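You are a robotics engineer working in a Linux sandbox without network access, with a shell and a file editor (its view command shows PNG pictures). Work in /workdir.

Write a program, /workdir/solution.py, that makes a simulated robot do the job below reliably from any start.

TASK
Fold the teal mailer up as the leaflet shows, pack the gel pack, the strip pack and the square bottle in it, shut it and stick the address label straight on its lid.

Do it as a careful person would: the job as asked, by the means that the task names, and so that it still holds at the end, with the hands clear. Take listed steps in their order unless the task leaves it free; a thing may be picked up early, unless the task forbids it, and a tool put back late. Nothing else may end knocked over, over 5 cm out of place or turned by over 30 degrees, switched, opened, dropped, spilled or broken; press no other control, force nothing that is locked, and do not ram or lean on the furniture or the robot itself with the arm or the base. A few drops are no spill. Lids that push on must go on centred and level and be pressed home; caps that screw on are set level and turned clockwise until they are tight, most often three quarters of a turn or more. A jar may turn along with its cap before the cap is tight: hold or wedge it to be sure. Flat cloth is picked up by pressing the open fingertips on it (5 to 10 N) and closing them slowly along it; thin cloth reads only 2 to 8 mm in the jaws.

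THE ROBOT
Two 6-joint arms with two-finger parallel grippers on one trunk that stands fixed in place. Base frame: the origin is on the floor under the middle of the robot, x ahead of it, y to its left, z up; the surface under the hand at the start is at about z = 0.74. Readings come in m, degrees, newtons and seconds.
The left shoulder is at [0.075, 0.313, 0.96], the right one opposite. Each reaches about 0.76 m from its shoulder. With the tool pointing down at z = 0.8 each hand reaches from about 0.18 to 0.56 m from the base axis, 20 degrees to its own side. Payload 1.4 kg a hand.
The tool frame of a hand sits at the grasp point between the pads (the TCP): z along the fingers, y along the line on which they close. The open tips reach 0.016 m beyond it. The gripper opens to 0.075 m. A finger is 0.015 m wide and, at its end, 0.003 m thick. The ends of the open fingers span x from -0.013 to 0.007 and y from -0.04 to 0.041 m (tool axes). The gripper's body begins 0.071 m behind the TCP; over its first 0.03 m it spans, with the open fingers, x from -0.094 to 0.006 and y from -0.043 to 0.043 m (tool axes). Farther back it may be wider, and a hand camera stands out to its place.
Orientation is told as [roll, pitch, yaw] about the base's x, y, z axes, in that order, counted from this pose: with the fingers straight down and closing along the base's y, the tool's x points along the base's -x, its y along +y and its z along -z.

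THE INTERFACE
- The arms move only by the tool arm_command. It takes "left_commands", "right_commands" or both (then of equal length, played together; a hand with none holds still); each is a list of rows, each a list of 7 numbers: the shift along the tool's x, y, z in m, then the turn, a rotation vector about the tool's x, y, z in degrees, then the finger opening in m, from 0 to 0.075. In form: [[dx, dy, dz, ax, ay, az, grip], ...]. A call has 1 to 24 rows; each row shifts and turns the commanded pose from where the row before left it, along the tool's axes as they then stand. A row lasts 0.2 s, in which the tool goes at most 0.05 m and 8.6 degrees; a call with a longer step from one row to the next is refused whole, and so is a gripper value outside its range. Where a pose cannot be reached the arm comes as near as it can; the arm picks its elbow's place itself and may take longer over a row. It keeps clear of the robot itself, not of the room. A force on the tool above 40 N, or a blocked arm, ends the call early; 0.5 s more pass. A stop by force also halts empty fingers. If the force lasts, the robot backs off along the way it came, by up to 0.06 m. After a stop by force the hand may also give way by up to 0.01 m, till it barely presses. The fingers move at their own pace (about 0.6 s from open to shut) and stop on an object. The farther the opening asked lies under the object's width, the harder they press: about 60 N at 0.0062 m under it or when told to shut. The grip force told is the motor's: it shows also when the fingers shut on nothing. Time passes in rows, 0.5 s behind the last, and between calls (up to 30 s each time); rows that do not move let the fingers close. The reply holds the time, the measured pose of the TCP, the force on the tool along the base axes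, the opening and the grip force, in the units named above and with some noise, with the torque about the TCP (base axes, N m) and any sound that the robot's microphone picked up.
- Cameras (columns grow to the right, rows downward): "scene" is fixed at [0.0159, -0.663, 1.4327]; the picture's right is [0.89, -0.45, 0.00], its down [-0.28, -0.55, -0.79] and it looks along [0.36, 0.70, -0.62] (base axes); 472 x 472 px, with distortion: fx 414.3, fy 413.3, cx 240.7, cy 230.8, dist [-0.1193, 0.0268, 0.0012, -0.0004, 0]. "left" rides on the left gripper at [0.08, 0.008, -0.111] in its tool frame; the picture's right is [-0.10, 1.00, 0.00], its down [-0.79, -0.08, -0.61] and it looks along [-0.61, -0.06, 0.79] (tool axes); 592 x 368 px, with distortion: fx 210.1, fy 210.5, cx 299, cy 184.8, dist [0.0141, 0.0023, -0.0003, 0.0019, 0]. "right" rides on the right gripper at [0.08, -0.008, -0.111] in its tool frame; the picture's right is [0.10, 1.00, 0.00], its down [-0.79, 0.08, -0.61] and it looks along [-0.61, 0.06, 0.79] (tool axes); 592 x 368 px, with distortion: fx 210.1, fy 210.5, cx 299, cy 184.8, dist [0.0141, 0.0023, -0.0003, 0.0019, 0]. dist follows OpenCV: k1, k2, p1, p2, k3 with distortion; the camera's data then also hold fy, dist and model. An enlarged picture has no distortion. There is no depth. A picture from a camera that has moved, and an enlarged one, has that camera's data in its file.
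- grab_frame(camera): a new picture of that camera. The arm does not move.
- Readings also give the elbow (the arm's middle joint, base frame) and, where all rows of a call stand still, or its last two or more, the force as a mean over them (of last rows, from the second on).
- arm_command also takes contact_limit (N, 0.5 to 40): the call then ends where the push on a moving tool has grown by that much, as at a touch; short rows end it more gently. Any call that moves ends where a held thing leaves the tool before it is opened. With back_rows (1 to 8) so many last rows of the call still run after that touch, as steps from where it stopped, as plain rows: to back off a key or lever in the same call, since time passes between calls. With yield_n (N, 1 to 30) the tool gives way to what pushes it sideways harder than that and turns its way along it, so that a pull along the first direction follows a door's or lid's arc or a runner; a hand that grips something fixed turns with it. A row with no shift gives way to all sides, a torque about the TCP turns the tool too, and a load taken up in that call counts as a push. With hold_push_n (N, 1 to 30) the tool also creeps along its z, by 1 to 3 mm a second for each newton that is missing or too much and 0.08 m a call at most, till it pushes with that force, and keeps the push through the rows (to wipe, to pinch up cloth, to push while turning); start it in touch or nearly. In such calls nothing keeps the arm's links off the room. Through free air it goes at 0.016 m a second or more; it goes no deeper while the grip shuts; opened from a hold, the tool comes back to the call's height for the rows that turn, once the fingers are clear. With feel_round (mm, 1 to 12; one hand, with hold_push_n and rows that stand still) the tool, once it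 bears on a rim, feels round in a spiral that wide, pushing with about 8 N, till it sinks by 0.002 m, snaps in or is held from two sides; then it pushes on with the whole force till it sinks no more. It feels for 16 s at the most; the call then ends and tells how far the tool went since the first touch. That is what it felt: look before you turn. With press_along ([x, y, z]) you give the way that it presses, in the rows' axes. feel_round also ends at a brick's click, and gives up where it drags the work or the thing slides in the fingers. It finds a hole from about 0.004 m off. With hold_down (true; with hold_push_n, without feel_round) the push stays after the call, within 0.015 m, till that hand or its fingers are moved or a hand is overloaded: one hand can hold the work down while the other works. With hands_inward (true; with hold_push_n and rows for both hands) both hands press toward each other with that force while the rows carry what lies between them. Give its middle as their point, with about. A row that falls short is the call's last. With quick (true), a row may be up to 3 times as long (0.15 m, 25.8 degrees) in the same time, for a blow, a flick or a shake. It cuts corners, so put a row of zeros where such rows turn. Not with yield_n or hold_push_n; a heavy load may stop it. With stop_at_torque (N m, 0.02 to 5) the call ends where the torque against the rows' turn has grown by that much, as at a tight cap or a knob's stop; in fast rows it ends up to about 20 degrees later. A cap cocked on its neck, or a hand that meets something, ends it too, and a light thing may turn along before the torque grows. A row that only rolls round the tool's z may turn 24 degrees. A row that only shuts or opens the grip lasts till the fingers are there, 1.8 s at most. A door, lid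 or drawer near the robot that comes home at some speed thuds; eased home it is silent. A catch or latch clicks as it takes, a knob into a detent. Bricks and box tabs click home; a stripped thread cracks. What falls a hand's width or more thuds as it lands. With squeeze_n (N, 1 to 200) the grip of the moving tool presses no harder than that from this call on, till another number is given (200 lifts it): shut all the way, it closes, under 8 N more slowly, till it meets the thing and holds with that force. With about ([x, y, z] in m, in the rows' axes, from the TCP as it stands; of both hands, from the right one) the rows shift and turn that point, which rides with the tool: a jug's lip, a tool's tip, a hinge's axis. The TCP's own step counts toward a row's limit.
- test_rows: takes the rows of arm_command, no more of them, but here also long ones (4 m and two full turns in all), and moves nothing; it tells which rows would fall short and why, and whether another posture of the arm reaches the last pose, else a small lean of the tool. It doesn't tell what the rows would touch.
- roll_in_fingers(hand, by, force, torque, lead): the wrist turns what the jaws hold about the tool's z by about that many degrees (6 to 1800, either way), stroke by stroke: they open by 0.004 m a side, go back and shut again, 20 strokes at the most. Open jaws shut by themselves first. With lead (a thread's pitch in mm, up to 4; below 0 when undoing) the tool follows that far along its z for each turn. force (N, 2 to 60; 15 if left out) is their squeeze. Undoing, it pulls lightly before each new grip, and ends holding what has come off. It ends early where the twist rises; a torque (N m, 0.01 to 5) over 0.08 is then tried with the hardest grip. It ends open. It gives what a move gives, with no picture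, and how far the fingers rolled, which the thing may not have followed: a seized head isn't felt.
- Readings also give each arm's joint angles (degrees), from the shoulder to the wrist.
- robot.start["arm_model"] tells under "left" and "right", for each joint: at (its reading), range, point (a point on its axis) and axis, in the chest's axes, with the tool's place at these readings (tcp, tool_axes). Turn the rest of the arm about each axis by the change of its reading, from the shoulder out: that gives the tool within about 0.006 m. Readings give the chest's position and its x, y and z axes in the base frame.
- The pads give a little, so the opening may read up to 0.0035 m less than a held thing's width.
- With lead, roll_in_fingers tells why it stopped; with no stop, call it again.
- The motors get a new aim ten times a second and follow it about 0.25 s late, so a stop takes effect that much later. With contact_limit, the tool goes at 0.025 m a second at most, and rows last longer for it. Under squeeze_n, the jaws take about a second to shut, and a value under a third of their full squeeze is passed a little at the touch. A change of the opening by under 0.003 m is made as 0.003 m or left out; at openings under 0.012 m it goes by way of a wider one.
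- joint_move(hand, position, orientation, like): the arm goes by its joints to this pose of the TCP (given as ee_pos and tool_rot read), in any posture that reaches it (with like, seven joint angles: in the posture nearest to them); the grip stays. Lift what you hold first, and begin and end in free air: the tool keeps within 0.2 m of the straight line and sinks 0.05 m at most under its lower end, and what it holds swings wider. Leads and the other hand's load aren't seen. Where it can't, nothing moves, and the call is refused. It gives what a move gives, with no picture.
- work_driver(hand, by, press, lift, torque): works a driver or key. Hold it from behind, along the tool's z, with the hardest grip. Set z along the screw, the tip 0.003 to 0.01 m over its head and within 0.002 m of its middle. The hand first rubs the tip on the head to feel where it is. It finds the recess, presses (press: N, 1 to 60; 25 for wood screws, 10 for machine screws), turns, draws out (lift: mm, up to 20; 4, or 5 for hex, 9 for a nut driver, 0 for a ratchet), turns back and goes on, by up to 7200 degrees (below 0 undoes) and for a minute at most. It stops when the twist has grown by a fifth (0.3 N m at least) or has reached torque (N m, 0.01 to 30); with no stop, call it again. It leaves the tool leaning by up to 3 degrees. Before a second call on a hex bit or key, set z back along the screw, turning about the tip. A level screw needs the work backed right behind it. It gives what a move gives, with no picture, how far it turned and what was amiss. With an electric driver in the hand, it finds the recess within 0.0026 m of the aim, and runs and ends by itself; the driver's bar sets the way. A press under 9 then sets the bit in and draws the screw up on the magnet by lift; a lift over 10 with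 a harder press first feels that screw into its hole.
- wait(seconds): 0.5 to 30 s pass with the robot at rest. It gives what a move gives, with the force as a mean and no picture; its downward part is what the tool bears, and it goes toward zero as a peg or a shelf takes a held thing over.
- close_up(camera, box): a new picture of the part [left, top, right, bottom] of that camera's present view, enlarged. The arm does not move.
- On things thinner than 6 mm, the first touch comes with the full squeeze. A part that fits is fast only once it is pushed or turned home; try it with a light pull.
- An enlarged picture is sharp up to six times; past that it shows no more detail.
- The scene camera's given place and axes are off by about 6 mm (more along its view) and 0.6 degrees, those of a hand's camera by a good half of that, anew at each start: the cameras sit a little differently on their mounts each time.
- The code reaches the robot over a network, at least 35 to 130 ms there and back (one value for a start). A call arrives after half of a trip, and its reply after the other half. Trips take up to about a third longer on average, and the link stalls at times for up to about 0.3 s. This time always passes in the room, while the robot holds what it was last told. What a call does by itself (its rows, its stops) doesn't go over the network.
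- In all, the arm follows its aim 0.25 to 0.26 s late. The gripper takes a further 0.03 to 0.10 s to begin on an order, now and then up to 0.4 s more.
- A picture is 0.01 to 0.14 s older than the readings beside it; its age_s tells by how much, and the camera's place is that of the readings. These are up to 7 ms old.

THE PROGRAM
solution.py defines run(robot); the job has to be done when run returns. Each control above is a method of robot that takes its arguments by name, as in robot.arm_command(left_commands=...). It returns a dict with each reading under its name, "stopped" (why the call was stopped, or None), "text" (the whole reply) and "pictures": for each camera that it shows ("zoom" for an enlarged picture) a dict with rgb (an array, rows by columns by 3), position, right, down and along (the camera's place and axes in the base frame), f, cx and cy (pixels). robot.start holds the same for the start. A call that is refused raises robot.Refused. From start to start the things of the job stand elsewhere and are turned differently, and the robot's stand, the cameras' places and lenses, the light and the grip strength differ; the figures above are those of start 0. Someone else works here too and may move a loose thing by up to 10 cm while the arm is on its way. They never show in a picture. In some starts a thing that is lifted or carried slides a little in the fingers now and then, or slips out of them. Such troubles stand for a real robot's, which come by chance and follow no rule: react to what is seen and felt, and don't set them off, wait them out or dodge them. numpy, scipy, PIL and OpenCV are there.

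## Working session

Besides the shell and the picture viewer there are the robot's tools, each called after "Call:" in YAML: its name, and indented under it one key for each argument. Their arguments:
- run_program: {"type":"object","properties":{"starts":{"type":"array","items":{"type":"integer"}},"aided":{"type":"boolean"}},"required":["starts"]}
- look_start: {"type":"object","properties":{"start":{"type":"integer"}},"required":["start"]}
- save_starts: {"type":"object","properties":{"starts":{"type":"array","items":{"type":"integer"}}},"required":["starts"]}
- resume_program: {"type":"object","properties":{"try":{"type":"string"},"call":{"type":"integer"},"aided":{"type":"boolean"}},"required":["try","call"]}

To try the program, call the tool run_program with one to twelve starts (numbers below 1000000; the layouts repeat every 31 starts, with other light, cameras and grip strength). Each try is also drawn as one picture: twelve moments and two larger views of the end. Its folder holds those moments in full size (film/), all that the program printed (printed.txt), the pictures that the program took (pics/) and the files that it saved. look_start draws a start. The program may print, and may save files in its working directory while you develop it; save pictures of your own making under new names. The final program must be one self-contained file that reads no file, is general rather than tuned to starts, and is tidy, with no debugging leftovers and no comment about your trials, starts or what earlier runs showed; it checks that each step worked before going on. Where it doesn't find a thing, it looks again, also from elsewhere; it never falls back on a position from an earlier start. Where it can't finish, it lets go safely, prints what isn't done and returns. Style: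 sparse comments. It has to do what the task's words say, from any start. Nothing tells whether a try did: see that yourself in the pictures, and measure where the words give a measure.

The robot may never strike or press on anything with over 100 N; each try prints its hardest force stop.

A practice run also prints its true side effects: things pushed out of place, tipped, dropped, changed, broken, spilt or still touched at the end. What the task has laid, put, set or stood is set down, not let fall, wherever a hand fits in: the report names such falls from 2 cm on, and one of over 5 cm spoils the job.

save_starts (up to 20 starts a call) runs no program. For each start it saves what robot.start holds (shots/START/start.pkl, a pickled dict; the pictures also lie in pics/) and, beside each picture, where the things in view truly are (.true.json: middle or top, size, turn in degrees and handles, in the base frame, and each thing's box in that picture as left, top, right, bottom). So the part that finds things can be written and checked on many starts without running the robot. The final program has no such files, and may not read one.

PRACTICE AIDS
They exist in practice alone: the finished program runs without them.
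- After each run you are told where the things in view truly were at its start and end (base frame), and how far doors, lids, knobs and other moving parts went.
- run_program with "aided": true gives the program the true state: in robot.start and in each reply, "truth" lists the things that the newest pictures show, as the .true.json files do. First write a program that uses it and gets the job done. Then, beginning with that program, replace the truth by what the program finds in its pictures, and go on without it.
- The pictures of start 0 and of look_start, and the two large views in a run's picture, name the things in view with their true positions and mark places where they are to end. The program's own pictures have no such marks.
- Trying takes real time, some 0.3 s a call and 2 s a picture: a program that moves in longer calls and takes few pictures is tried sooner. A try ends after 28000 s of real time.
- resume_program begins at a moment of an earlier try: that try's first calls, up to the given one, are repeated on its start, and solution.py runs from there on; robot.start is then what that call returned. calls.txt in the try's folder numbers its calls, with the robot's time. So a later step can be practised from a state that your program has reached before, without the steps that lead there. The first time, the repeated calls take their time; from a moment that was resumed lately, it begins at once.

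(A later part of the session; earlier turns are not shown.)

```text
truly, at the end (base frame, m): teal mailer middle [0.409, -0.013, 0.741], turned -79.0 degrees; address label middle [0.413, -0.034, 0.799], turned -80.0 degrees; teal mailer left wall top middle [0.391, 0.08, 0.8], turned to 86.2 degrees (shut 90.0, open 0.0); teal mailer right wall top middle [0.428, -0.107, 0.8], turned to 86.4 degrees (shut 90.0, open 0.0); teal mailer right front ear middle [0.398, -0.113, 0.769], turned to 89.5 degrees (shut 90.0, open 0.0); teal mailer left front ear middle [0.361, 0.074, 0.769], turned to 89.5 degrees (shut 90.0, open 0.0); teal mailer left outer wall middle [0.39, 0.083, 0.771], turned to 89.5 degrees (shut 90.0, open 0.0); teal mailer left inner wall middle [0.392, 0.076, 0.771], turned to 93.1 degrees (shut 90.0, open 0.0); teal mailer left lid wing middle [0.394, 0.067, 0.777], turned to 103.3 degrees (shut 90.0, open 0.0); teal mailer right outer wall middle [0.429, -0.11, 0.771], turned to 89.5 degrees (shut 90.0, open 0.0); teal mailer right inner wall middle [0.427, -0.103, 0.771], turned to 92.9 degrees (shut 90.0, open 0.0); label feeder middle [0.538, -0.377, 0.777], turned -74.0 degrees; teal mailer front wall middle [0.356, -0.024, 0.77], turned to 89.3 degrees (shut 90.0, open 0.0); teal mailer tuck flap middle [0.359, -0.023, 0.769], turned to 88.1 degrees (shut 90.0, open 0.0); teal mailer lid middle [0.41, -0.013, 0.797], turned to 91.4 degrees (shut 90.0, open 0.0); teal mailer back wall middle [0.462, -0.003, 0.771], turned to 91.1 degrees (shut 90.0, open 0.0)
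truly, parts that move: teal mailer right front ear turns from 90 (shut) to 0 (open) degrees: -0 at the start, -54.8 to 143.5 on the way, 89.5 at the end; teal mailer left front ear turns from 90 (shut) to 0 (open) degrees: -0 at the start, -54.8 to 153.9 on the way, 89.5 at the end; teal mailer front wall turns from 90 (shut) to 0 (open) degrees: -0 at the start, -0 to 155.3 on the way, 89.3 at the end; teal mailer right outer wall turns from 90 (shut) to 0 (open) degrees: -0 at the start, -0 to 90.4 on the way, 89.5 at the end; teal mailer right wall top turns from 90 (shut) to 0 (open) degrees: -0 at the start, -0 to 98.7 on the way, 86.4 at the end; teal mailer right inner wall turns from 90 (shut) to 0 (open) degrees: -0 at the start, -0 to 105.1 on the way, 92.9 at the end; teal mailer left outer wall turns from 90 (shut) to 0 (open) degrees: -0 at the start, -0 to 90.4 on the way, 89.5 at the end; teal mailer left wall top turns from 90 (shut) to 0 (open) degrees: -0 at the start, -0 to 98.7 on the way, 86.2 at the end
The mailer is folded, packed, shut and labelled.

start 74: the program ran to its end; ended at 1106 s after 673 calls; force stops 0; side effects: none; picture: runs/097_start74/film.png
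truly, at the start (base frame, m): teal mailer middle [0.48, -0.122, 0.741], turned -117.0 degrees; gel pack middle [0.746, 0.212, 0.748], turned -104.0 degrees; teal mailer inside top [0.484, -0.124, 0.743], turned -117.0 degrees; strip pack middle [0.541, 0.177, 0.748], turned -111.0 degrees; square bottle middle [0.542, 0.329, 0.755], turned -148.0 degrees; address label middle [0.474, -0.426, 0.815], turned -120.0 degrees; teal mailer right front ear middle [0.354, -0.192, 0.741], turned to -0.0 degrees (shut 90.0, open 0.0); teal mailer right outer wall middle [0.423, -0.236, 0.741], turned to -0.0 degrees (shut 90.0, open 0.0); teal mailer right wall top middle [0.409, -0.265, 0.741], turned to 0.0 degrees (shut 90.0, open 0.0); teal mailer right inner wall middle [0.394, -0.294, 0.741], turned to 0.0 degrees (shut 90.0, open 0.0); teal mailer front wall middle [0.406, -0.085, 0.741], turned to 0.0 degrees (shut 90.0, open 0.0); teal mailer right back ear middle [0.5, -0.265, 0.741], turned to 0.0 degrees (shut 90.0, open 0.0); teal mailer back wall middle [0.555, -0.16, 0.741], turned to -0.0 degrees (shut 90.0, open 0.0); teal mailer left front ear middle [0.46, 0.02, 0.741], turned to -0.0 degrees (shut 90.0, open 0.0); teal mailer right lid wing middle [0.579, -0.293, 0.741], turned to 0.0 degrees (shut 90.0, open 0.0); teal mailer left outer wall middle [0.537, -0.008, 0.741], turned to -0.0 degrees (shut 90.0, open 0.0)
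truly, at the end (base frame, m): teal mailer middle [0.392, -0.008, 0.741], turned -90.0 degrees; address label middle [0.393, -0.032, 0.799], turned -91.0 degrees; teal mailer right wall top middle [0.392, -0.104, 0.8], turned to 84.1 degrees (shut 90.0, open 0.0); teal mailer left wall top middle [0.393, 0.087, 0.8], turned to 90.1 degrees (shut 90.0, open 0.0); teal mailer right front ear middle [0.361, -0.103, 0.769], turned to 89.5 degrees (shut 90.0, open 0.0); teal mailer right outer wall middle [0.392, -0.107, 0.771], turned to 89.5 degrees (shut 90.0, open 0.0); teal mailer left front ear middle [0.362, 0.087, 0.769], turned to 89.5 degrees (shut 90.0, open 0.0); teal mailer right inner wall middle [0.392, -0.1, 0.772], turned to 95.2 degrees (shut 90.0, open 0.0); teal mailer left outer wall middle [0.393, 0.09, 0.771], turned to 89.5 degrees (shut 90.0, open 0.0); teal mailer left inner wall middle [0.393, 0.083, 0.771], turned to 89.2 degrees (shut 90.0, open 0.0); teal mailer left lid wing middle [0.393, 0.074, 0.777], turned to 103.3 degrees (shut 90.0, open 0.0); label feeder middle [0.501, -0.442, 0.777], turned -120.0 degrees; teal mailer lid middle [0.392, -0.008, 0.797], turned to 91.3 degrees (shut 90.0, open 0.0); teal mailer front wall middle [0.338, -0.008, 0.77], turned to 89.2 degrees (shut 90.0, open 0.0); teal mailer tuck flap middle [0.341, -0.008, 0.769], turned to 88.2 degrees (shut 90.0, open 0.0); teal mailer back wall middle [0.446, -0.009, 0.771], turned to 91.2 degrees (shut 90.0, open 0.0)
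truly, parts that move: teal mailer right front ear turns from 90 (shut) to 0 (open) degrees: -0 at the start, -51.3 to 139.9 on the way, 89.5 at the end; teal mailer right outer wall turns from 90 (shut) to 0 (open) degrees: -0 at the start, -0 to 90.4 on the way, 89.5 at the end; teal mailer right wall top turns from 90 (shut) to 0 (open) degrees: 0 at the start, 0 to 98.5 on the way, 84.1 at the end; teal mailer right inner wall turns from 90 (shut) to 0 (open) degrees: 0 at the start, 0 to 109 on the way, 95.2 at the end; teal mailer front wall turns from 90 (shut) to 0 (open) degrees: 0 at the start, 0 to 154.2 on the way, 89.2 at the end; teal mailer right back ear turns from 90 (shut) to 0 (open) degrees: 0 at the start, -0.1 to 150.1 on the way, 89.5 at the end; teal mailer back wall turns from 90 (shut) to 0 (open) degrees: -0 at the start, -1.4 to 133.9 on the way, 91.2 at the end; teal mailer left front ear turns from 90 (shut) to 0 (open) degrees: -0 at the start, -51.3 to 160.6 on the way, 89.5 at the end
The mailer is folded, packed, shut and labelled.

start 76: the program ran to its end; ended at 1048 s after 664 calls; force stops 0; side effects: none; picture: runs/097_start76/film.png
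truly, at the start (base frame, m): teal mailer middle [0.434, -0.061, 0.741], turned -91.0 degrees; gel pack middle [0.461, 0.218, 0.748], turned -11.0 degrees; teal mailer inside top [0.438, -0.061, 0.743], turned -91.0 degrees; strip pack middle [0.7, 0.185, 0.748], turned -162.0 degrees; square bottle middle [0.573, 0.184, 0.755], turned 133.0 degrees; address label middle [0.658, -0.382, 0.815], turned -76.0 degrees; teal mailer front wall middle [0.351, -0.059, 0.741], turned to -0.0 degrees (shut 90.0, open 0.0); teal mailer right front ear middle [0.35, -0.178, 0.741], turned to -0.0 degrees (shut 90.0, open 0.0); teal mailer right outer wall middle [0.431, -0.188, 0.741], turned to -0.0 degrees (shut 90.0, open 0.0); teal mailer right wall top middle [0.431, -0.22, 0.741], turned to 0.0 degrees (shut 90.0, open 0.0); manifold lid middle [0.443, 0.674, 0.765], turned -90.0 degrees; teal mailer left front ear middle [0.354, 0.06, 0.741], turned to -0.0 degrees (shut 90.0, open 0.0); teal mailer right inner wall middle [0.43, -0.252, 0.741], turned to 0.0 degrees (shut 90.0, open 0.0); teal mailer back wall middle [0.517, -0.062, 0.741], turned to -0.0 degrees (shut 90.0, open 0.0); teal mailer right back ear middle [0.513, -0.181, 0.741], turned to 0.0 degrees (shut 90.0, open 0.0); teal mailer left outer wall middle [0.436, 0.067, 0.741], turned to -0.0 degrees (shut 90.0, open 0.0)
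truly, at the end (base frame, m): teal mailer middle [0.404, -0.006, 0.741], turned -86.0 degrees; address label middle [0.403, -0.026, 0.8], turned -87.0 degrees; teal mailer right wall top middle [0.411, -0.101, 0.8], turned to 81.4 degrees (shut 90.0, open 0.0); teal mailer right front ear middle [0.38, -0.103, 0.769], turned to 89.5 degrees (shut 90.0, open 0.0); teal mailer left wall top middle [0.398, 0.089, 0.8], turned to 88.2 degrees (shut 90.0, open 0.0); teal mailer right outer wall middle [0.411, -0.105, 0.771], turned to 89.6 degrees (shut 90.0, open 0.0); teal mailer left front ear middle [0.367, 0.087, 0.769], turned to 89.5 degrees (shut 90.0, open 0.0); teal mailer right inner wall middle [0.41, -0.097, 0.772], turned to 97.8 degrees (shut 90.0, open 0.0); teal mailer left outer wall middle [0.398, 0.092, 0.771], turned to 89.5 degrees (shut 90.0, open 0.0); teal mailer left inner wall middle [0.398, 0.085, 0.771], turned to 91.1 degrees (shut 90.0, open 0.0); teal mailer left lid wing middle [0.4, 0.076, 0.777], turned to 103.3 degrees (shut 90.0, open 0.0); teal mailer front wall middle [0.35, -0.01, 0.77], turned to 89.2 degrees (shut 90.0, open 0.0); teal mailer lid middle [0.405, -0.006, 0.797], turned to 91.4 degrees (shut 90.0, open 0.0); teal mailer tuck flap middle [0.353, -0.01, 0.769], turned to 88.2 degrees (shut 90.0, open 0.0); teal mailer back wall middle [0.458, -0.003, 0.771], turned to 91.2 degrees (shut 90.0, open 0.0); label feeder middle [0.691, -0.371, 0.777], turned -79.0 degrees
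truly, parts that move: teal mailer front wall turns from 90 (shut) to 0 (open) degrees: -0 at the start, -0 to 153.6 on the way, 89.2 at the end; teal mailer right front ear turns from 90 (shut) to 0 (open) degrees: -0 at the start, -48.9 to 142.4 on the way, 89.5 at the end; teal mailer right outer wall turns from 90 (shut) to 0 (open) degrees: -0 at the start, -0 to 90.5 on the way, 89.6 at the end; teal mailer right wall top turns from 90 (shut) to 0 (open) degrees: 0 at the start, 0 to 98.6 on the way, 81.4 at the end; teal mailer left front ear turns from 90 (shut) to 0 (open) degrees: -0 at the start, -48.9 to 163.7 on the way, 89.5 at the end; teal mailer right inner wall turns from 90 (shut) to 0 (open) degrees: 0 at the start, 0 to 99.5 on the way, 97.8 at the end; teal mailer back wall turns from 90 (shut) to 0 (open) degrees: -0 at the start, -1 to 132.3 on the way, 91.2 at the end; teal mailer right back ear turns from 90 (shut) to 0 (open) degrees: 0 at the start, -0.1 to 147.5 on the way, 89.5 at the end
The mailer is folded, packed, shut and labelled.

start 89: the program ran to its end; ended at 952 s after 629 calls; force stops 0; side effects: none; picture: runs/097_start89/film.png
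truly, at the start (base frame, m): teal mailer middle [0.49, 0.03, 0.742], turned -129.0 degrees; gel pack middle [0.546, 0.275, 0.748], turned -35.0 degrees; teal mailer inside top [0.493, 0.027, 0.743], turned -129.0 degrees; strip pack middle [0.564, 0.396, 0.748], turned 82.0 degrees; square bottle middle [0.41, 0.248, 0.755], turned -108.0 degrees; address label middle [0.571, -0.319, 0.815], turned -81.0 degrees; teal mailer right front ear middle [0.352, -0.012, 0.742], turned to -0.0 degrees (shut 90.0, open 0.0); teal mailer right inner wall middle [0.37, -0.12, 0.742], turned to -0.0 degrees (shut 90.0, open 0.0); teal mailer right wall top middle [0.39, -0.095, 0.742], turned to -0.0 degrees (shut 90.0, open 0.0); teal mailer right outer wall middle [0.41, -0.07, 0.742], turned to -0.0 degrees (shut 90.0, open 0.0); teal mailer front wall middle [0.425, 0.081, 0.742], turned to -0.0 degrees (shut 90.0, open 0.0); teal mailer left front ear middle [0.5, 0.173, 0.742], turned to -0.0 degrees (shut 90.0, open 0.0); teal mailer right back ear middle [0.479, -0.114, 0.742], turned to -0.0 degrees (shut 90.0, open 0.0); teal mailer left outer wall middle [0.569, 0.129, 0.742], turned to -0.0 degrees (shut 90.0, open 0.0); teal mailer back wall middle [0.555, -0.022, 0.742], turned to -0.0 degrees (shut 90.0, open 0.0); teal mailer left wall top middle [0.59, 0.154, 0.742], turned to -0.0 degrees (shut 90.0, open 0.0)
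truly, at the end (base frame, m): teal mailer middle [0.402, -0.006, 0.741], turned -84.0 degrees; address label middle [0.402, -0.027, 0.799], turned -84.0 degrees; teal mailer right wall top middle [0.413, -0.101, 0.8], turned to 85.6 degrees (shut 90.0, open 0.0); teal mailer left wall top middle [0.392, 0.089, 0.8], turned to 87.2 degrees (shut 90.0, open 0.0); teal mailer right front ear middle [0.383, -0.104, 0.769], turned to 89.5 degrees (shut 90.0, open 0.0); teal mailer left front ear middle [0.361, 0.085, 0.769], turned to 89.5 degrees (shut 90.0, open 0.0); teal mailer right outer wall middle [0.414, -0.104, 0.771], turned to 89.5 degrees (shut 90.0, open 0.0); teal mailer left outer wall middle [0.391, 0.092, 0.771], turned to 89.5 degrees (shut 90.0, open 0.0); teal mailer right inner wall middle [0.413, -0.097, 0.772], turned to 93.7 degrees (shut 90.0, open 0.0); teal mailer left inner wall middle [0.392, 0.085, 0.771], turned to 92.1 degrees (shut 90.0, open 0.0); teal mailer right lid wing middle [0.412, -0.088, 0.777], turned to 103.2 degrees (shut 90.0, open 0.0); teal mailer left lid wing middle [0.394, 0.076, 0.777], turned to 103.3 degrees (shut 90.0, open 0.0); teal mailer front wall middle [0.348, -0.012, 0.77], turned to 89.3 degrees (shut 90.0, open 0.0); teal mailer tuck flap middle [0.351, -0.012, 0.769], turned to 88.1 degrees (shut 90.0, open 0.0); teal mailer lid middle [0.403, -0.006, 0.797], turned to 91.5 degrees (shut 90.0, open 0.0); label feeder middle [0.605, -0.312, 0.777], turned -83.0 degrees
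truly, parts that move: teal mailer right front ear turns from 90 (shut) to 0 (open) degrees: -0 at the start, -53.4 to 140.8 on the way, 89.5 at the end; teal mailer right inner wall turns from 90 (shut) to 0 (open) degrees: -0 at the start, -0 to 109.6 on the way, 93.7 at the end; teal mailer right wall top turns from 90 (shut) to 0 (open) degrees: -0 at the start, -0.1 to 98.2 on the way, 85.6 at the end; teal mailer right outer wall turns from 90 (shut) to 0 (open) degrees: -0 at the start, -0.2 to 90.5 on the way, 89.5 at the end; teal mailer front wall turns from 90 (shut) to 0 (open) degrees: -0 at the start, -0 to 154.8 on the way, 89.3 at the end; teal mailer left front ear turns from 90 (shut) to 0 (open) degrees: -0 at the start, -53.4 to 164.3 on the way, 89.5 at the end; teal mailer right back ear turns from 90 (shut) to 0 (open) degrees: -0 at the start, -1.1 to 148.6 on the way, 89.5 at the end; teal mailer left outer wall turns from 90 (shut) to 0 (open) degrees: -0 at the start, -0 to 90.5 on the way, 89.5 at the end
The mailer is folded, packed, shut and labelled.

start 91: the program ran to its end; ended at 1133 s after 713 calls; force stops 0; side effects: none; picture: runs/097_start91/film.png
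truly, at the start (base frame, m): teal mailer middle [0.464, -0.009, 0.741], turned -81.0 degrees; gel pack middle [0.536, 0.409, 0.748], turned 38.0 degrees; teal mailer inside top [0.468, -0.008, 0.743], turned -81.0 degrees; strip pack middle [0.643, 0.301, 0.748], turned -40.0 degrees; square bottle middle [0.437, 0.296, 0.755], turned 99.0 degrees; address label middle [0.565, -0.284, 0.815], turned -126.0 degrees; label feeder middle [0.595, -0.306, 0.777], turned -126.0 degrees; teal mailer right inner wall middle [0.496, -0.198, 0.741], turned to 0.0 degrees (shut 90.0, open 0.0); teal mailer right front ear middle [0.403, -0.14, 0.741], turned to -0.0 degrees (shut 90.0, open 0.0); teal mailer right wall top middle [0.491, -0.167, 0.741], turned to 0.0 degrees (shut 90.0, open 0.0); manifold lid middle [0.443, 0.774, 0.765], turned -90.0 degrees; teal mailer right outer wall middle [0.485, -0.135, 0.741], turned to -0.0 degrees (shut 90.0, open 0.0); teal mailer left inner wall middle [0.433, 0.18, 0.741], turned to 0.0 degrees (shut 90.0, open 0.0)
truly, at the end (base frame, m): teal mailer middle [0.382, -0.015, 0.741], turned -97.0 degrees; address label middle [0.383, -0.035, 0.799], turned -97.0 degrees; teal mailer right wall top middle [0.372, -0.109, 0.8], turned to 87.1 degrees (shut 90.0, open 0.0); teal mailer left wall top middle [0.393, 0.08, 0.8], turned to 86.3 degrees (shut 90.0, open 0.0); teal mailer right front ear middle [0.341, -0.106, 0.769], turned to 89.5 degrees (shut 90.0, open 0.0); teal mailer right outer wall middle [0.371, -0.112, 0.771], turned to 89.5 degrees (shut 90.0, open 0.0); teal mailer left front ear middle [0.363, 0.083, 0.769], turned to 89.5 degrees (shut 90.0, open 0.0); teal mailer right inner wall middle [0.372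, -0.105, 0.771], turned to 92.2 degrees (shut 90.0, open 0.0); teal mailer left outer wall middle [0.394, 0.083, 0.771], turned to 89.5 degrees (shut 90.0, open 0.0); teal mailer left inner wall middle [0.393, 0.076, 0.771], turned to 93.0 degrees (shut 90.0, open 0.0); teal mailer left lid wing middle [0.393, 0.067, 0.777], turned to 103.3 degrees (shut 90.0, open 0.0); teal mailer lid middle [0.383, -0.015, 0.797], turned to 91.3 degrees (shut 90.0, open 0.0); teal mailer front wall middle [0.328, -0.008, 0.77], turned to 89.2 degrees (shut 90.0, open 0.0); teal mailer tuck flap middle [0.331, -0.009, 0.769], turned to 88.2 degrees (shut 90.0, open 0.0); label feeder middle [0.594, -0.306, 0.777], turned -126.0 degrees; teal mailer back wall middle [0.436, -0.021, 0.771], turned to 91.2 degrees (shut 90.0, open 0.0)
truly, parts that move: teal mailer right inner wall turns from 90 (shut) to 0 (open) degrees: 0 at the start, 0 to 107.1 on the way, 92.2 at the end; teal mailer right front ear turns from 90 (shut) to 0 (open) degrees: -0 at the start, -50.7 to 143.4 on the way, 89.5 at the end; teal mailer right wall top turns from 90 (shut) to 0 (open) degrees: 0 at the start, 0 to 99.3 on the way, 87.1 at the end; teal mailer right outer wall turns from 90 (shut) to 0 (open) degrees: -0 at the start, -2.7 to 90.5 on the way, 89.5 at the end; teal mailer left inner wall turns from 90 (shut) to 0 (open) degrees: 0 at the start, 0 to 107.3 on the way, 93 at the end; teal mailer left wall top turns from 90 (shut) to 0 (open) degrees: 0 at the start, 0 to 99.1 on the way, 86.3 at the end; teal mailer left front ear turns from 90 (shut) to 0 (open) degrees: -0 at the start, -50.7 to 148.5 on the way, 89.5 at the end; teal mailer left outer wall turns from 90 (shut) to 0 (open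) degrees: -0 at the start, -0 to 90.5 on the way, 89.5 at the end
The mailer is folded, packed, shut and labelled.

start 77: the program ran to its end; ended at 999 s after 618 calls; force stops 0; side effects: none; picture: runs/097_start77/film.png
truly, at the start (base frame, m): teal mailer middle [0.474, 0.003, 0.741], turned -87.0 degrees; gel pack middle [0.664, 0.285, 0.748], turned 114.0 degrees; teal mailer inside top [0.478, 0.003, 0.743], turned -87.0 degrees; strip pack middle [0.473, 0.314, 0.748], turned -19.0 degrees; square bottle middle [0.421, 0.43, 0.755], turned -115.0 degrees; address label middle [0.517, -0.391, 0.815], turned -56.0 degrees; teal mailer front wall middle [0.392, 0.0, 0.741], turned to 0.0 degrees (shut 90.0, open 0.0); teal mailer right front ear middle [0.398, -0.119, 0.741], turned to -0.0 degrees (shut 90.0, open 0.0); teal mailer left front ear middle [0.388, 0.118, 0.741], turned to -0.0 degrees (shut 90.0, open 0.0); teal mailer right outer wall middle [0.48, -0.124, 0.741], turned to -0.0 degrees (shut 90.0, open 0.0); teal mailer right wall top middle [0.481, -0.156, 0.741], turned to 0.0 degrees (shut 90.0, open 0.0); teal mailer right inner wall middle [0.483, -0.188, 0.741], turned to 0.0 degrees (shut 90.0, open 0.0); teal mailer left outer wall middle [0.469, 0.131, 0.741], turned to -0.0 degrees (shut 90.0, open 0.0); teal mailer left wall top middle [0.467, 0.163, 0.741], turned to 0.0 degrees (shut 90.0, open 0.0); teal mailer back wall middle [0.557, 0.007, 0.741], turned to -0.0 degrees (shut 90.0, open 0.0); teal mailer right back ear middle [0.561, -0.112, 0.741], turned to 0.0 degrees (shut 90.0, open 0.0)
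truly, at the end (base frame, m): teal mailer middle [0.417, -0.01, 0.741], turned -82.0 degrees; address label middle [0.528, -0.218, 0.742], turned -127.0 degrees; label feeder middle [0.466, -0.304, 0.777], turned -127.0 degrees; teal mailer right wall top middle [0.431, -0.104, 0.8], turned to 89.0 degrees (shut 90.0, open 0.0); teal mailer right front ear middle [0.4, -0.108, 0.769], turned to 89.5 degrees (shut 90.0, open 0.0); teal mailer left wall top middle [0.403, 0.085, 0.8], turned to 85.3 degrees (shut 90.0, open 0.0); teal mailer right outer wall middle [0.431, -0.107, 0.771], turned to 89.5 degrees (shut 90.0, open 0.0); teal mailer right inner wall middle [0.43, -0.1, 0.771], turned to 90.3 degrees (shut 90.0, open 0.0); teal mailer left front ear middle [0.372, 0.08, 0.769], turned to 89.5 degrees (shut 90.0, open 0.0); teal mailer left outer wall middle [0.402, 0.088, 0.771], turned to 89.5 degrees (shut 90.0, open 0.0); teal mailer left inner wall middle [0.403, 0.081, 0.772], turned to 94.0 degrees (shut 90.0, open 0.0); teal mailer left lid wing middle [0.405, 0.072, 0.777], turned to 103.2 degrees (shut 90.0, open 0.0); teal mailer front wall middle [0.363, -0.018, 0.77], turned to 89.6 degrees (shut 90.0, open 0.0); teal mailer tuck flap middle [0.366, -0.017, 0.77], turned to 88.0 degrees (shut 90.0, open 0.0); teal mailer lid middle [0.417, -0.009, 0.797], turned to 91.5 degrees (shut 90.0, open 0.0); teal mailer back wall middle [0.47, -0.002, 0.771], turned to 90.8 degrees (shut 90.0, open 0.0)
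truly, parts that move: teal mailer front wall turns from 90 (shut) to 0 (open) degrees: 0 at the start, 0 to 154.4 on the way, 89.6 at the end; teal mailer right front ear turns from 90 (shut) to 0 (open) degrees: -0 at the start, -51.8 to 142.2 on the way, 89.5 at the end; teal mailer left front ear turns from 90 (shut) to 0 (open) degrees: -0 at the start, -51.8 to 159.2 on the way, 89.5 at the end; teal mailer right outer wall turns from 90 (shut) to 0 (open) degrees: -0 at the start, -0.8 to 90.5 on the way, 89.5 at the end; teal mailer right wall top turns from 90 (shut) to 0 (open) degrees: 0 at the start, -0.1 to 96.2 on the way, 89 at the end; teal mailer right inner wall turns from 90 (shut) to 0 (open) degrees: 0 at the start, 0 to 100.9 on the way, 90.3 at the end; teal mailer left outer wall turns from 90 (shut) to 0 (open) degrees: -0 at the start, -0.1 to 90.5 on the way, 89.5 at the end; teal mailer left wall top turns from 90 (shut) to 0 (open) degrees: 0 at the start, 0 to 99.3 on the way, 85.3 at the end
Stopped: the address label is not to be seen. Not done: stick the label straight.

start 87: the program ran to its end; ended at 864 s after 565 calls; force stops 0; side effects: none; picture: runs/097_start87/film.png
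truly, at the start (base frame, m): teal mailer middle [0.461, -0.19, 0.741], turned -86.0 degrees; gel pack middle [0.649, 0.195, 0.748], turned 21.0 degrees; teal mailer inside top [0.465, -0.189, 0.743], turned -86.0 degrees; strip pack middle [0.532, 0.152, 0.748], turned -115.0 degrees; square bottle middle [0.396, 0.109, 0.755], turned -140.0 degrees; address label middle [0.613, -0.503, 0.815], turned -80.0 degrees; teal mailer front wall middle [0.379, -0.196, 0.741], turned to 0.0 degrees (shut 90.0, open 0.0); teal mailer right front ear middle [0.389, -0.314, 0.741], turned to -0.0 degrees (shut 90.0, open 0.0); manifold lid middle [0.393, 0.624, 0.765], turned -90.0 degrees; teal mailer left front ear middle [0.371, -0.077, 0.741], turned to -0.0 degrees (shut 90.0, open 0.0); teal mailer right outer wall middle [0.471, -0.317, 0.741], turned to -0.0 degrees (shut 90.0, open 0.0); teal mailer right wall top middle [0.473, -0.349, 0.741], turned to 0.0 degrees (shut 90.0, open 0.0); teal mailer left outer wall middle [0.452, -0.063, 0.741], turned to -0.0 degrees (shut 90.0, open 0.0); teal mailer right inner wall middle [0.475, -0.381, 0.741], turned to 0.0 degrees (shut 90.0, open 0.0); teal mailer back wall middle [0.544, -0.184, 0.741], turned to -0.0 degrees (shut 90.0, open 0.0); teal mailer left wall top middle [0.449, -0.03, 0.741], turned to 0.0 degrees (shut 90.0, open 0.0)
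truly, at the end (base frame, m): address label middle [0.304, -0.277, 0.909], turned -133.0 degrees; teal mailer left wall top middle [0.385, 0.087, 0.799], turned to 93.4 degrees (shut 90.0, open 0.0); teal mailer right wall top middle [0.406, -0.102, 0.8], turned to 87.2 degrees (shut 90.0, open 0.0); teal mailer left outer wall middle [0.385, 0.09, 0.771], turned to 89.5 degrees (shut 90.0, open 0.0); teal mailer right outer wall middle [0.406, -0.106, 0.771], turned to 89.5 degrees (shut 90.0, open 0.0); teal mailer left inner wall middle [0.386, 0.083, 0.771], turned to 85.9 degrees (shut 90.0, open 0.0); teal mailer right inner wall middle [0.405, -0.099, 0.771], turned to 92.1 degrees (shut 90.0, open 0.0); teal mailer left lid wing middle [0.388, 0.074, 0.777], turned to 103.3 degrees (shut 90.0, open 0.0); teal mailer front wall middle [0.342, -0.013, 0.77], turned to 89.6 degrees (shut 90.0, open 0.0); teal mailer lid middle [0.396, -0.008, 0.798], turned to 91.3 degrees (shut 90.0, open 0.0); teal mailer back wall middle [0.449, -0.002, 0.771], turned to 90.8 degrees (shut 90.0, open 0.0); manifold lid middle [0.383, 0.656, 0.765], turned -94.0 degrees; label feeder middle [0.643, -0.492, 0.777], turned -84.0 degrees
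truly, parts that move: teal mailer front wall turns from 90 (shut) to 0 (open) degrees: 0 at the start, 0 to 155.1 on the way, 89.6 at the end; teal mailer right front ear turns from 90 (shut) to 0 (open) degrees: -0 at the start, -54.1 to 139.5 on the way, 89.5 at the end; teal mailer left front ear turns from 90 (shut) to 0 (open) degrees: -0 at the start, -54.1 to 156.6 on the way, 89.5 at the end; teal mailer right outer wall turns from 90 (shut) to 0 (open) degrees: -0 at the start, -0 to 90.5 on the way, 89.5 at the end; teal mailer right wall top turns from 90 (shut) to 0 (open) degrees: 0 at the start, 0 to 99.1 on the way, 87.2 at the end; teal mailer left outer wall turns from 90 (shut) to 0 (open) degrees: -0 at the start, -0.1 to 90.5 on the way, 89.5 at the end; teal mailer right inner wall turns from 90 (shut) to 0 (open) degrees: 0 at the start, 0 to 99.5 on the way, 92.1 at the end; teal mailer back wall turns from 90 (shut) to 0 (open) degrees: -0 at the start, -1.2 to 134.5 on the way, 90.8 at the end
Stopped: the mailer does not look shut. Not done: stick the label straight.
```

```bash
cd /workdir; sed -n 235,585p src/f_fold.py
```

```text
        def cranking(flip, along, slant, *there):
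            return [{arm: aim} for aim in self.front_aims(flip, along, slant)[2][:3:2]] + self.cranking(flip, along, slant, *there)

        start = self.sight.place
        flip, along, slant, *there = self.plan(cranking, (-38, -8, *start[:2, 3], bearing(start[:, 0])), (18, 15, 50, 60, 25),
                                               SIGNS[1], 4)
        taken, there = self.take_front(arm, flip, along, slant), flat(*there)
        if taken:
            pinch, steep = taken
            self.go(arm, *self.carrying(pinch, there, (steep, 70), 3, 4), rest=1)
            self.sight.expect_place(there, 6)
            self.go(arm, *[pinch.aim(there, {'front': a}, press=8 + max(0, a - 110) / 5) for a in np.linspace(80, 156, 9)], rest=1)
            snap(self, 'over', arm=arm)
            self.robot.wait(seconds=30)
            self.go(arm, *[pinch.aim(there, {'front': a}, press=(a - 80) / 6) for a in range(145, 84, -10)])
            self.let_go(arm)
            self.sight.expect('front', 85, 8)
            for s in (1, -1):
                self.sight.expect(('front ear', s), -28, 8)
        self.park(arm)
        self.look(self.left, self.right, moved=8)

    def fold_front(self):
        goal = self.plan(self.cranking, (-38, -8, max(self.edge + 80, 400), -40, -45), (18, 15, 80, 100, 35), SIGNS[1])[3:]
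        for attempt in itertools.count():
            place, front = self.sight.place, self.sight.folds['front']
            if front > 75:
                return
            if attempt > 14:
                raise Failure('the front wall does not stay up')
            try:
                if front < max(12, 20 - attempt):
                    self.pry_front()
                elif front < 38 or np.linalg.norm(place[:2, 3] - goal[:2]) > 50 or abs(wrap(bearing(place[:, 0]) - goal[2])) > 20:
                    self.bring_front(goal)
                else:
                    self.crank_front()
            except NoRoom:
                self.pry_front(min(300, apply(place, Y * -111)[0] + 20))

    def lift_to_lid(self):
        """One hand lifts the mailer by its front wall, so that the other can take the lid; then it is set down tipped."""
        left, right, start, front = self.left, self.right, self.sight.place, self.sight.folds['front']

        def stages(flip, along, slant, lid_slant, *there):
            wall, lid, place = Pinch('front', flip, along, 30, slant), Pinch('lid', -1, -76, 28, lid_slant), flat(*there)
            raised = tipped(shifted(place, Z * 35), 22)
            return wall, lid, [
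                {right: wall.aim(start, {'front': front}, 40)},
                {right: wall.aim(raised, {'front': 52}), left: lid.aim(raised, {'front': 52}, 60)},
                {right: Aim(self.rest_pose(right), 0), left: lid.aim(place, {'back': 132, 'lid': -6}, press=10)},
                {left: lid.aim(raised, {'front': 52}, 60, back=85)}]

        def lifting(*values):
            return stages(*values)[2]

        values = self.plan(lifting, (45, 10, -62, *start[:2, 3], bearing(start[:, 0])), (30, 25, 12, 50, 60, 25), SIGNS[1])
        (wall, lid, scenes), place = stages(*values), flat(*values[-3:])
        raised = shifted(place, Z * 35)
        self.travel(right, wall.aim(start, {'front': front}, 40, back=50), scenes[0][right])
        self.go(right, wall.aim(start, {'front': front}), rest=3)
        self.go(right, wall.aim(shifted(start, Z * 15), {'front': 55}), wall.aim(raised, {'front': 45}),
                wall.aim(raised, {'front': 30}), rest=4, speed=100)
        self.sight.expect_place(place, 5)
        shots = [self.sight.zoom('scene', np.vstack(list(self.card(scenes[1][left].folds).values())), 30),
                 self.sight.shoot('left')]
        tilt = max(range(0, 46, 2), key=lambda t: sum(shot.overlap(tipped(raised, t), {'front': 30 + t}) for shot in shots))
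        taking = lid.aim(tipped(raised, tilt), {}, 60)
        self.things['shown'] = np.vstack(list(self.card(taking.folds).values()))
        self.travel(left, Aim(backed(taking.T, 85), 60))
        del self.things['shown']
        for short in (0, 6, 12):
            self.go(left, Aim(backed(taking.T, short), 60), Aim(backed(taking.T, short), 0), rest=3, speed=100)
            log('lid taken', tilt, short, left.width, right.width)
            if left.width < 4.5:
                break
        if 1 < left.width < 4.5:
            self.grip = Pinch('lid', -1, lid.along - short, 32, lid.slant)
            self.body.move({right: [wall.aim(tipped(place, 16), {'front': front})],
                            left: [backed(lid.aim(tipped(place, 16), {}).T, short)]}, speed=80, rest=1)
        else:
            self.let_go(left, 60, 85)
            self.go(right, wall.aim(place, {'front': front}), speed=80, rest=1)
        self.let_go(right)

    def crank_back(self, back):
        """The right hand pins the floor while the left, which holds the lid, raises the back wall and folds it over."""
        left, right, place = self.left, self.right, self.sight.place

        def pinning(side, x, y, yaw, lean, toward):
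            pin = Aim(place @ hand((x, y, 3), side + yaw, lean, toward), 0, -Z * 15)
            return [{right: pin, left: self.grip.aim(place, {'back': angle, 'lid': 0})} for angle in (45, 97)]

        def folding(angle, steep=False):
            aim = self.grip.aim(place, {'back': angle, 'lid': np.clip((70 - angle) / 4, -8, 0)})
            slope = min(180, angle + 70) if steep else angle
            aim.push = self.way((0, -sin(slope), cos(slope))) / cos(slope - angle)
            return aim

        pin = self.plan_scenes(pinning, (40, 10, 0, 28, 90), (30, 15, 30, 8, 40), ((0,), (180,)))[0][right]
        self.travel(right, Aim(backed(pin.T, 60), 0))
        lying = self.grip.aim(place @ pose(Y * (8 if back < 45 else 0)), {'back': back, 'lid': 0})
        self.body.move({right: [Aim(shifted(pin.T, Z * 20), 0), Aim(pin.T, 0, -Z * 4), pin], left: [left.goal, lying]}, speed=80)
        effort = self.follow(left, folding, (max(back, 58),), 2, 9)
        self.sight.expect('back', max(back, 58) - 10, 8)
        self.sight.expect('lid', 10, 7)
        self.look(right, moved=12)
        place, self.grip = self.sight.place, self.grip.seen(self.sight, left.at)
        log('pinch', self.grip.along, self.grip.radius, self.grip.slant)
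        effort = self.follow(left, folding, (76, 88, 95), effort, 9)
        self.follow(left, lambda angle: folding(angle, True), (95,), effort, 6)
        snap(self, 'held', ('scene',), arm=left)
        self.sight.expect('back', 92, 5)
        self.go(right, Aim(right.goal, 0), backed(right.goal, 70))
        self.park(right)
        most = max(angle for angle in range(110, 142, 2) if angle == 110 or left.room(folding(angle).T) > 2)
        self.follow(left, lambda angle: folding(angle, True), [*np.linspace(107, most, 4), most], effort, 7)
        snap(self, 'over', ('scene',), arm=left)
        self.robot.wait(seconds=20)
        self.go(left, *[self.grip.aim(place, {'back': angle}, press=8) for angle in range(most - 10, 94, -10)],
                self.grip.aim(place, {'back': 90}, press=8), rest=1)
        self.sight.expect('back', 85, 7)
        self.sight.expect('lid', 4, 7)
        self.look(right, moved=12)
        self.grip = self.grip.seen(self.sight, left.at)
        log('pinch', self.grip.along, self.grip.radius, self.grip.slant)

    def fold_back(self):
        for _ in range(3):
            self.lift_to_lid()
            if self.grip:
                break
            self.park(self.left)
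            self.park(self.right)
            self.look(self.left, self.right, moved=14)
        else:
            raise Failure('the lid cannot be taken')
        for back in (40, 80, 80):
            self.crank_back(back)
            if self.sight.folds['back'] > 80 and self.sight.folds['lid'] < 11:
                return
        if self.sight.folds['back'] < 70:
            raise Failure('the back wall does not stay up')

    def holding(self, place, press=12, lift=0, back=90):
        """The hand that holds the lid or a finished side wall presses the mailer on the table."""
        folds = {'back': back, 'lid': 0} if self.grip.name == 'lid' else {self.grip.name: 90}
        aim = self.grip.aim(shifted(place @ self.misfit, Z * lift), folds)
        aim.push, aim.holds_on = -press * place[:3, :3] @ (0, cos(back), sin(back)), True
        return aim

    def ear_aim(self, place, s, t, angle, lean, yaw, toward, last_yaw, last_toward):
        wall, share = 'back' if t > 0 else 'front', np.clip(angle / 160, 0, 1)
        spoke, ahead = (vec(cos(a), -t * sin(a), 0) for a in (angle, angle + 90))
        leaning = about(vec(0, t * 54, HALF), X * t * (self.sight.folds[wall] - 90))
        p = vec(95, t * 54, 22) + (36 + max(0, -angle) / 4) * spoke - 7 * ahead
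        p[1] = apply(leaning, p)[1]
        T = place @ sided(s, hand(p, yaw + share * (last_yaw - yaw), lean, toward + share * (last_toward - toward)))
        name = wall + ' ear', s
        return Aim(T, 0, place[:3, :3] @ (ahead * (s, 1, 1)), {name: max(-28, angle)}, (name, wall) if angle > -40 else ())

    def ear_scenes(self, place, s, t, *stance):
        aims = [self.ear_aim(place, s, t, angle, *stance) for angle in (-52, 30, 100, 155)]
        return [{self.arm_at(s): aim} for aim in [Aim(backed(aims[0].T, 45), 0, folds=aims[0].folds)] + aims]

    def fold_ear(self, s, t):
        arm, place = self.arm_at(s), self.sight.place

        def sweeping(*stance):
            return self.ear_scenes(place, s, t, *stance)

        stance = self.plan(sweeping, self.EAR_STANCES[t], (14, 40, 40, 40, 40))
        scenes = sweeping(*stance)
        self.travel(arm, scenes[0][arm], Aim(scenes[1][arm].T, 0))
        effort = 1
        self.follow(arm, lambda angle: self.ear_aim(place, s, t, angle, *stance), (-10, 25, 60, 95, 125, 150, 150), effort, 5)
        self.robot.wait(seconds=5)
        back = [self.ear_aim(place, s, t, angle, *stance).T for angle in (125, 95, 65)]
        self.go(arm, *back, backed(back[-1], 50))
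        self.sight.expect(('back ear' if t > 0 else 'front ear', s), 85, 10)
        keep_shots(self, 'ear', [self.sight.shoot(arm.name)]); log('ear', s, t, ang(('back ear' if t > 0 else 'front ear', s)))

    def right_front(self, s):
        """Pushes the front wall upright, so that its ear lies low enough for the side wall to close over it."""
        arm, place = self.arm_at(s), self.sight.place

        def pushing(x, yaw, lean, toward):
            return [{arm: Aim(place @ sided(s, hand((x, y, z), yaw, lean, toward)), 0, self.way((0, push, 0)), touch=touch)}
                    for y, z, push, touch in ((-80, 85, 0, ()), (-80, 38, 0, ()), (-57, 38, 2, ('front', ('front ear', s))))]

        above, before, pushed = (scene[arm] for scene in self.plan_scenes(pushing, (70, 0, 15, 130), (20, 40, 15, 50)))
        self.travel(arm, above, before)
        self.go(arm, pushed, speed=60, rest=3)
        self.go(arm, before, above)

    def side_aim(self, place, s, stage, y, pitch, table=ROLL):
        x, z, roll, grip, outer, rest = (np.interp(stage, 10 * np.arange(len(table)), column) for column in table.T)
        R = turn(Y * roll) @ turn(X * pitch * min(1, stage / 40)) @ turn(Z * 90) @ DOWN
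        T = place @ sided(s, pose(vec(x, y, z) + turn(Y * roll) @ X * grip / 2, R))
        push = vec(-s, 0, 0) if stage < 65 else vec(-s / 2, 0, -1) if stage < 75 else -Z
        return Aim(T, grip, place[:3, :3] @ push, {('outer', s): outer, ('top', s): rest / 2, ('inner', s): rest / 2},
                   side_parts(s))

    def side_scenes(self, place, s, *stance):
        return [{self.arm_at(s): self.side_aim(place, s, stage, *stance)} for stage in (0, 40, 70, 110)]

    def roll_side(self, s):
        arm, holder, place, table = self.arm_at(s), self.arm_at(-s), self.sight.place, self.ROLL

        def rolling(*stance):
            return self.side_scenes(place, s, *stance)

        def aim_at(stage):
            return self.side_aim(self.sight.place, s, stage, *stance, table)

        stance = self.plan(rolling, (0, 30), (12, 15))
        self.travel(arm, Aim(shifted(aim_at(0).T, Z * 30), 0), aim_at(0).T)
        self.go(holder, self.holding(place, 0, 55 if self.grip.name == 'lid' else 35), rest=1)
        self.go(arm, aim_at(10).T, speed=80)
        self.go(holder, self.holding(place, 0), self.holding(place))
        for name, angle in (('outer', 6), ('top', 4), ('inner', 4)):
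            self.sight.expect((name, s), angle, 3)
        self.steady(holder)
        snap(self, 'under', (arm.name,), arm=arm)
        effort = self.follow(arm, aim_at, (20, 30, 40), 1.5, 8)
        for _ in range(3):
            effort = self.steer(arm, aim_at, (50, 60, 70), effort, 10, sure=False)
            if arm.lag < 9:
                self.follow(arm, aim_at, (80, 90, 100), min(effort, 4), 4)
            snap(self, 'rolled', (arm.name,), arm=arm)
            if arm.lag < 12 and self.latch_side(arm, s, stance[1]):
                return
            table, effort = self.ROLL_AGAIN, 2
            self.go(arm, Aim(arm.at, 50), Aim(shifted(arm.at, Z * (TABLE + 95 - arm.at[2, 3])), 50), squeeze_n=200)
            self.go(arm, Aim(shifted(aim_at(40).T, Z * 45), 75), Aim(aim_at(40).T, 75))
        raise Failure('a side wall does not click home')

    def straddling(self, s, pitch, grip, roll=0, press=0, z=13):
        """The fingers astride a side wall; rolled about its top, the inner tip pushes the inner wall outward."""
        upright = pose((99.8 - min(grip, 24) / 2, 0, z), turn(X * pitch) @ turn(Z * 90) @ DOWN)
        T = self.sight.place @ sided(s, about(vec(99.8, 0, 59.5), Y * -roll) @ upright)
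        return Aim(T, grip, -Z * press, {('outer', s): 90, ('top', s): 82, ('inner', s): 98}, side_parts(s))

    def latch_side(self, arm, s, pitch):
        """Eases the inner wall's tabs over the floor, so slowly that they drop into their slots, and presses them home."""
        clicks = self.body.clicks
        self.go(arm, self.straddling(s, pitch, 35, z=15))
        self.go(arm, *[self.straddling(s, pitch, grip, press=-3) for grip in (31, 27, 23, 19, 14)], rest=2)
        tab(self, arm, s, 'narrow')
        for roll, press in ((13, 3), (15, 5), (17, 3), (15, 8)):
            self.go(arm, self.straddling(s, pitch, 14, 7), spin=8)
            self.go(arm, self.straddling(s, pitch, 14, roll, press), spin=2.2, rest=2)
            tab(self, arm, s, f'roll{roll}')
            self.go(arm, self.straddling(s, pitch, 14, roll / 2, 7), self.straddling(s, pitch, 14), spin=4)
            tab(self, arm, s, 'back')
            if self.body.clicks > clicks:
                break
        self.go(arm, Aim(arm.at, 36), rest=1)
        x = abs(apply(inv(self.sight.place), arm.at[:3, 3])[0]) - 2
        top = self.sight.place @ sided(s, pose((x, 0, 62), turn(X * pitch) @ turn(Z * 90) @ DOWN))
        self.go(arm, Aim(shifted(top, Z * 20), 36), Aim(shifted(top, Z * 20), 0), rest=3)
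        self.go(arm, shifted(top, Z * 5), top, speed=25)
        for push in (5, 10, 15):
            if arm.at[2, 3] > TABLE + 50:
                self.go(arm, Aim(top, 0, -Z * push), rest=2)
        self.go(arm, top, shifted(top, Z * 20))
        tab(self, arm, s, 'pressed')
        return self.body.clicks > clicks

    def take_side(self, s):
        arm, place = self.arm_at(s), self.sight.place

        def taking(along, slant):
            pinch = Pinch(('outer', s), 1, along, 32, slant)
            return [{arm: pinch.aim(place, {('outer', s): 90}, 36, back=back)} for back in (45, 0)]

        along, slant = self.plan(taking, (-5, -25), (15, 20))
        self.travel(arm, *[scene[arm] for scene in taking(along, slant)])
        self.grip, self.misfit = Pinch(('outer', s), 1, along, 32, slant), np.eye(4)
        self.go(arm, self.holding(place, 0), self.holding(place, 0), rest=2)
        self.go(arm, self.holding(place))
        snap(self, 'taken', (arm.name,), arm=arm)

    def carry(self, holder, place, back=90, rounds=1):
        start = self.sight.place
        change = inv(start) @ place
        if np.linalg.norm(change[:2, 3]) > 8 or abs(bearing(change[:, 0])) > 3:
            self.go(holder, *[self.holding(blend(start, place, t), 0, 6) for t in np.linspace(0, 1, 6)], rest=1)
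            self.go(holder, self.holding(place, 2), self.holding(place))
            self.sight.expect_place(place, 8)
        self.steady(holder, back, rounds)

    def steady(self, holder, back=90, rounds=5):
        """Looks how the held mailer stands, and takes the kink out of back wall and lid."""
        by_lid = self.grip.name == 'lid'
        for left in range(rounds, 0, -1):
            held = self.sight.place @ self.misfit
            self.go(holder, self.holding(self.sight.place, back=back), rest=1)
            self.sight.expect('back', back - 5 * by_lid, 7 if by_lid else 2)
            self.sight.expect('lid', 4, 7)
            self.look(self.other(holder), moved=7)
            self.misfit = inv(self.sight.place) @ held
            kink = 58 * (cos(self.sight.folds['back']) - cos(back)) * by_lid
            if abs(kink) < 3 or left == 1:
                break
            self.misfit = self.misfit @ pose(-Y * np.clip(kink, -10, 10))

    def fold_side(self, s):
        arm, holder = self.arm_at(s), self.arm_at(-s)
        leaning = 80 if self.grip.name == 'lid' else 90

        def tucking(*there):
            return [{**scene, holder: self.holding(flat(*there), back=leaning)} for t in (-1, 1)
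                    for scene in self.ear_scenes(flat(*there), s, t, *self.EAR_STANCES[t])[1::3]]

        def rolling(pitch, *there):
            return [{**scene, holder: self.holding(flat(*there))} for scene in self.side_scenes(flat(*there), s, 0, pitch)[::3]]

        there = self.plan(tucking, (max(self.edge + 85, 360), -10 * s, -90 + 15 * s), (50, 140, 25))
        self.carry(holder, flat(*there), leaning, 3)
        self.fold_ear(s, -1)
        self.steady(holder, leaning, 3)
        self.fold_ear(s, 1)
        self.steady(holder, rounds=2)
        self.right_front(s)
        save(self, f'ears{s}')
        there = self.plan(rolling, (30, *there), (15, 60, 160, 25))[1:]
        if np.linalg.norm(there[:2] - self.sight.place[:2, 3]) > 25:
            self.park(arm)
        self.carry(holder, flat(*there))
        self.roll_side(s)
        for name in side_parts(s):
            self.sight.expect(name, 90, 1)
        self.sight.expect('front', 88, 2)

    def fold_sides(self):
        self.fold_side(1)
        self.take_side(1)
        self.let_go(self.left, 40, 85)
        self.park(self.left)
        save(self, 'right')
        self.fold_side(-1)
        self.sight.expect('front', 90, 1)
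        self.park(self.left)

    def set_tray(self, place):
        """The right hand, which holds a side wall, sets the mailer in a place and leaves it."""
        self.carry(self.right, place)
        self.let_go(self.right, 30, 50)
        self.park(self.right)
        self.look(self.left, self.right, moved=6)
```

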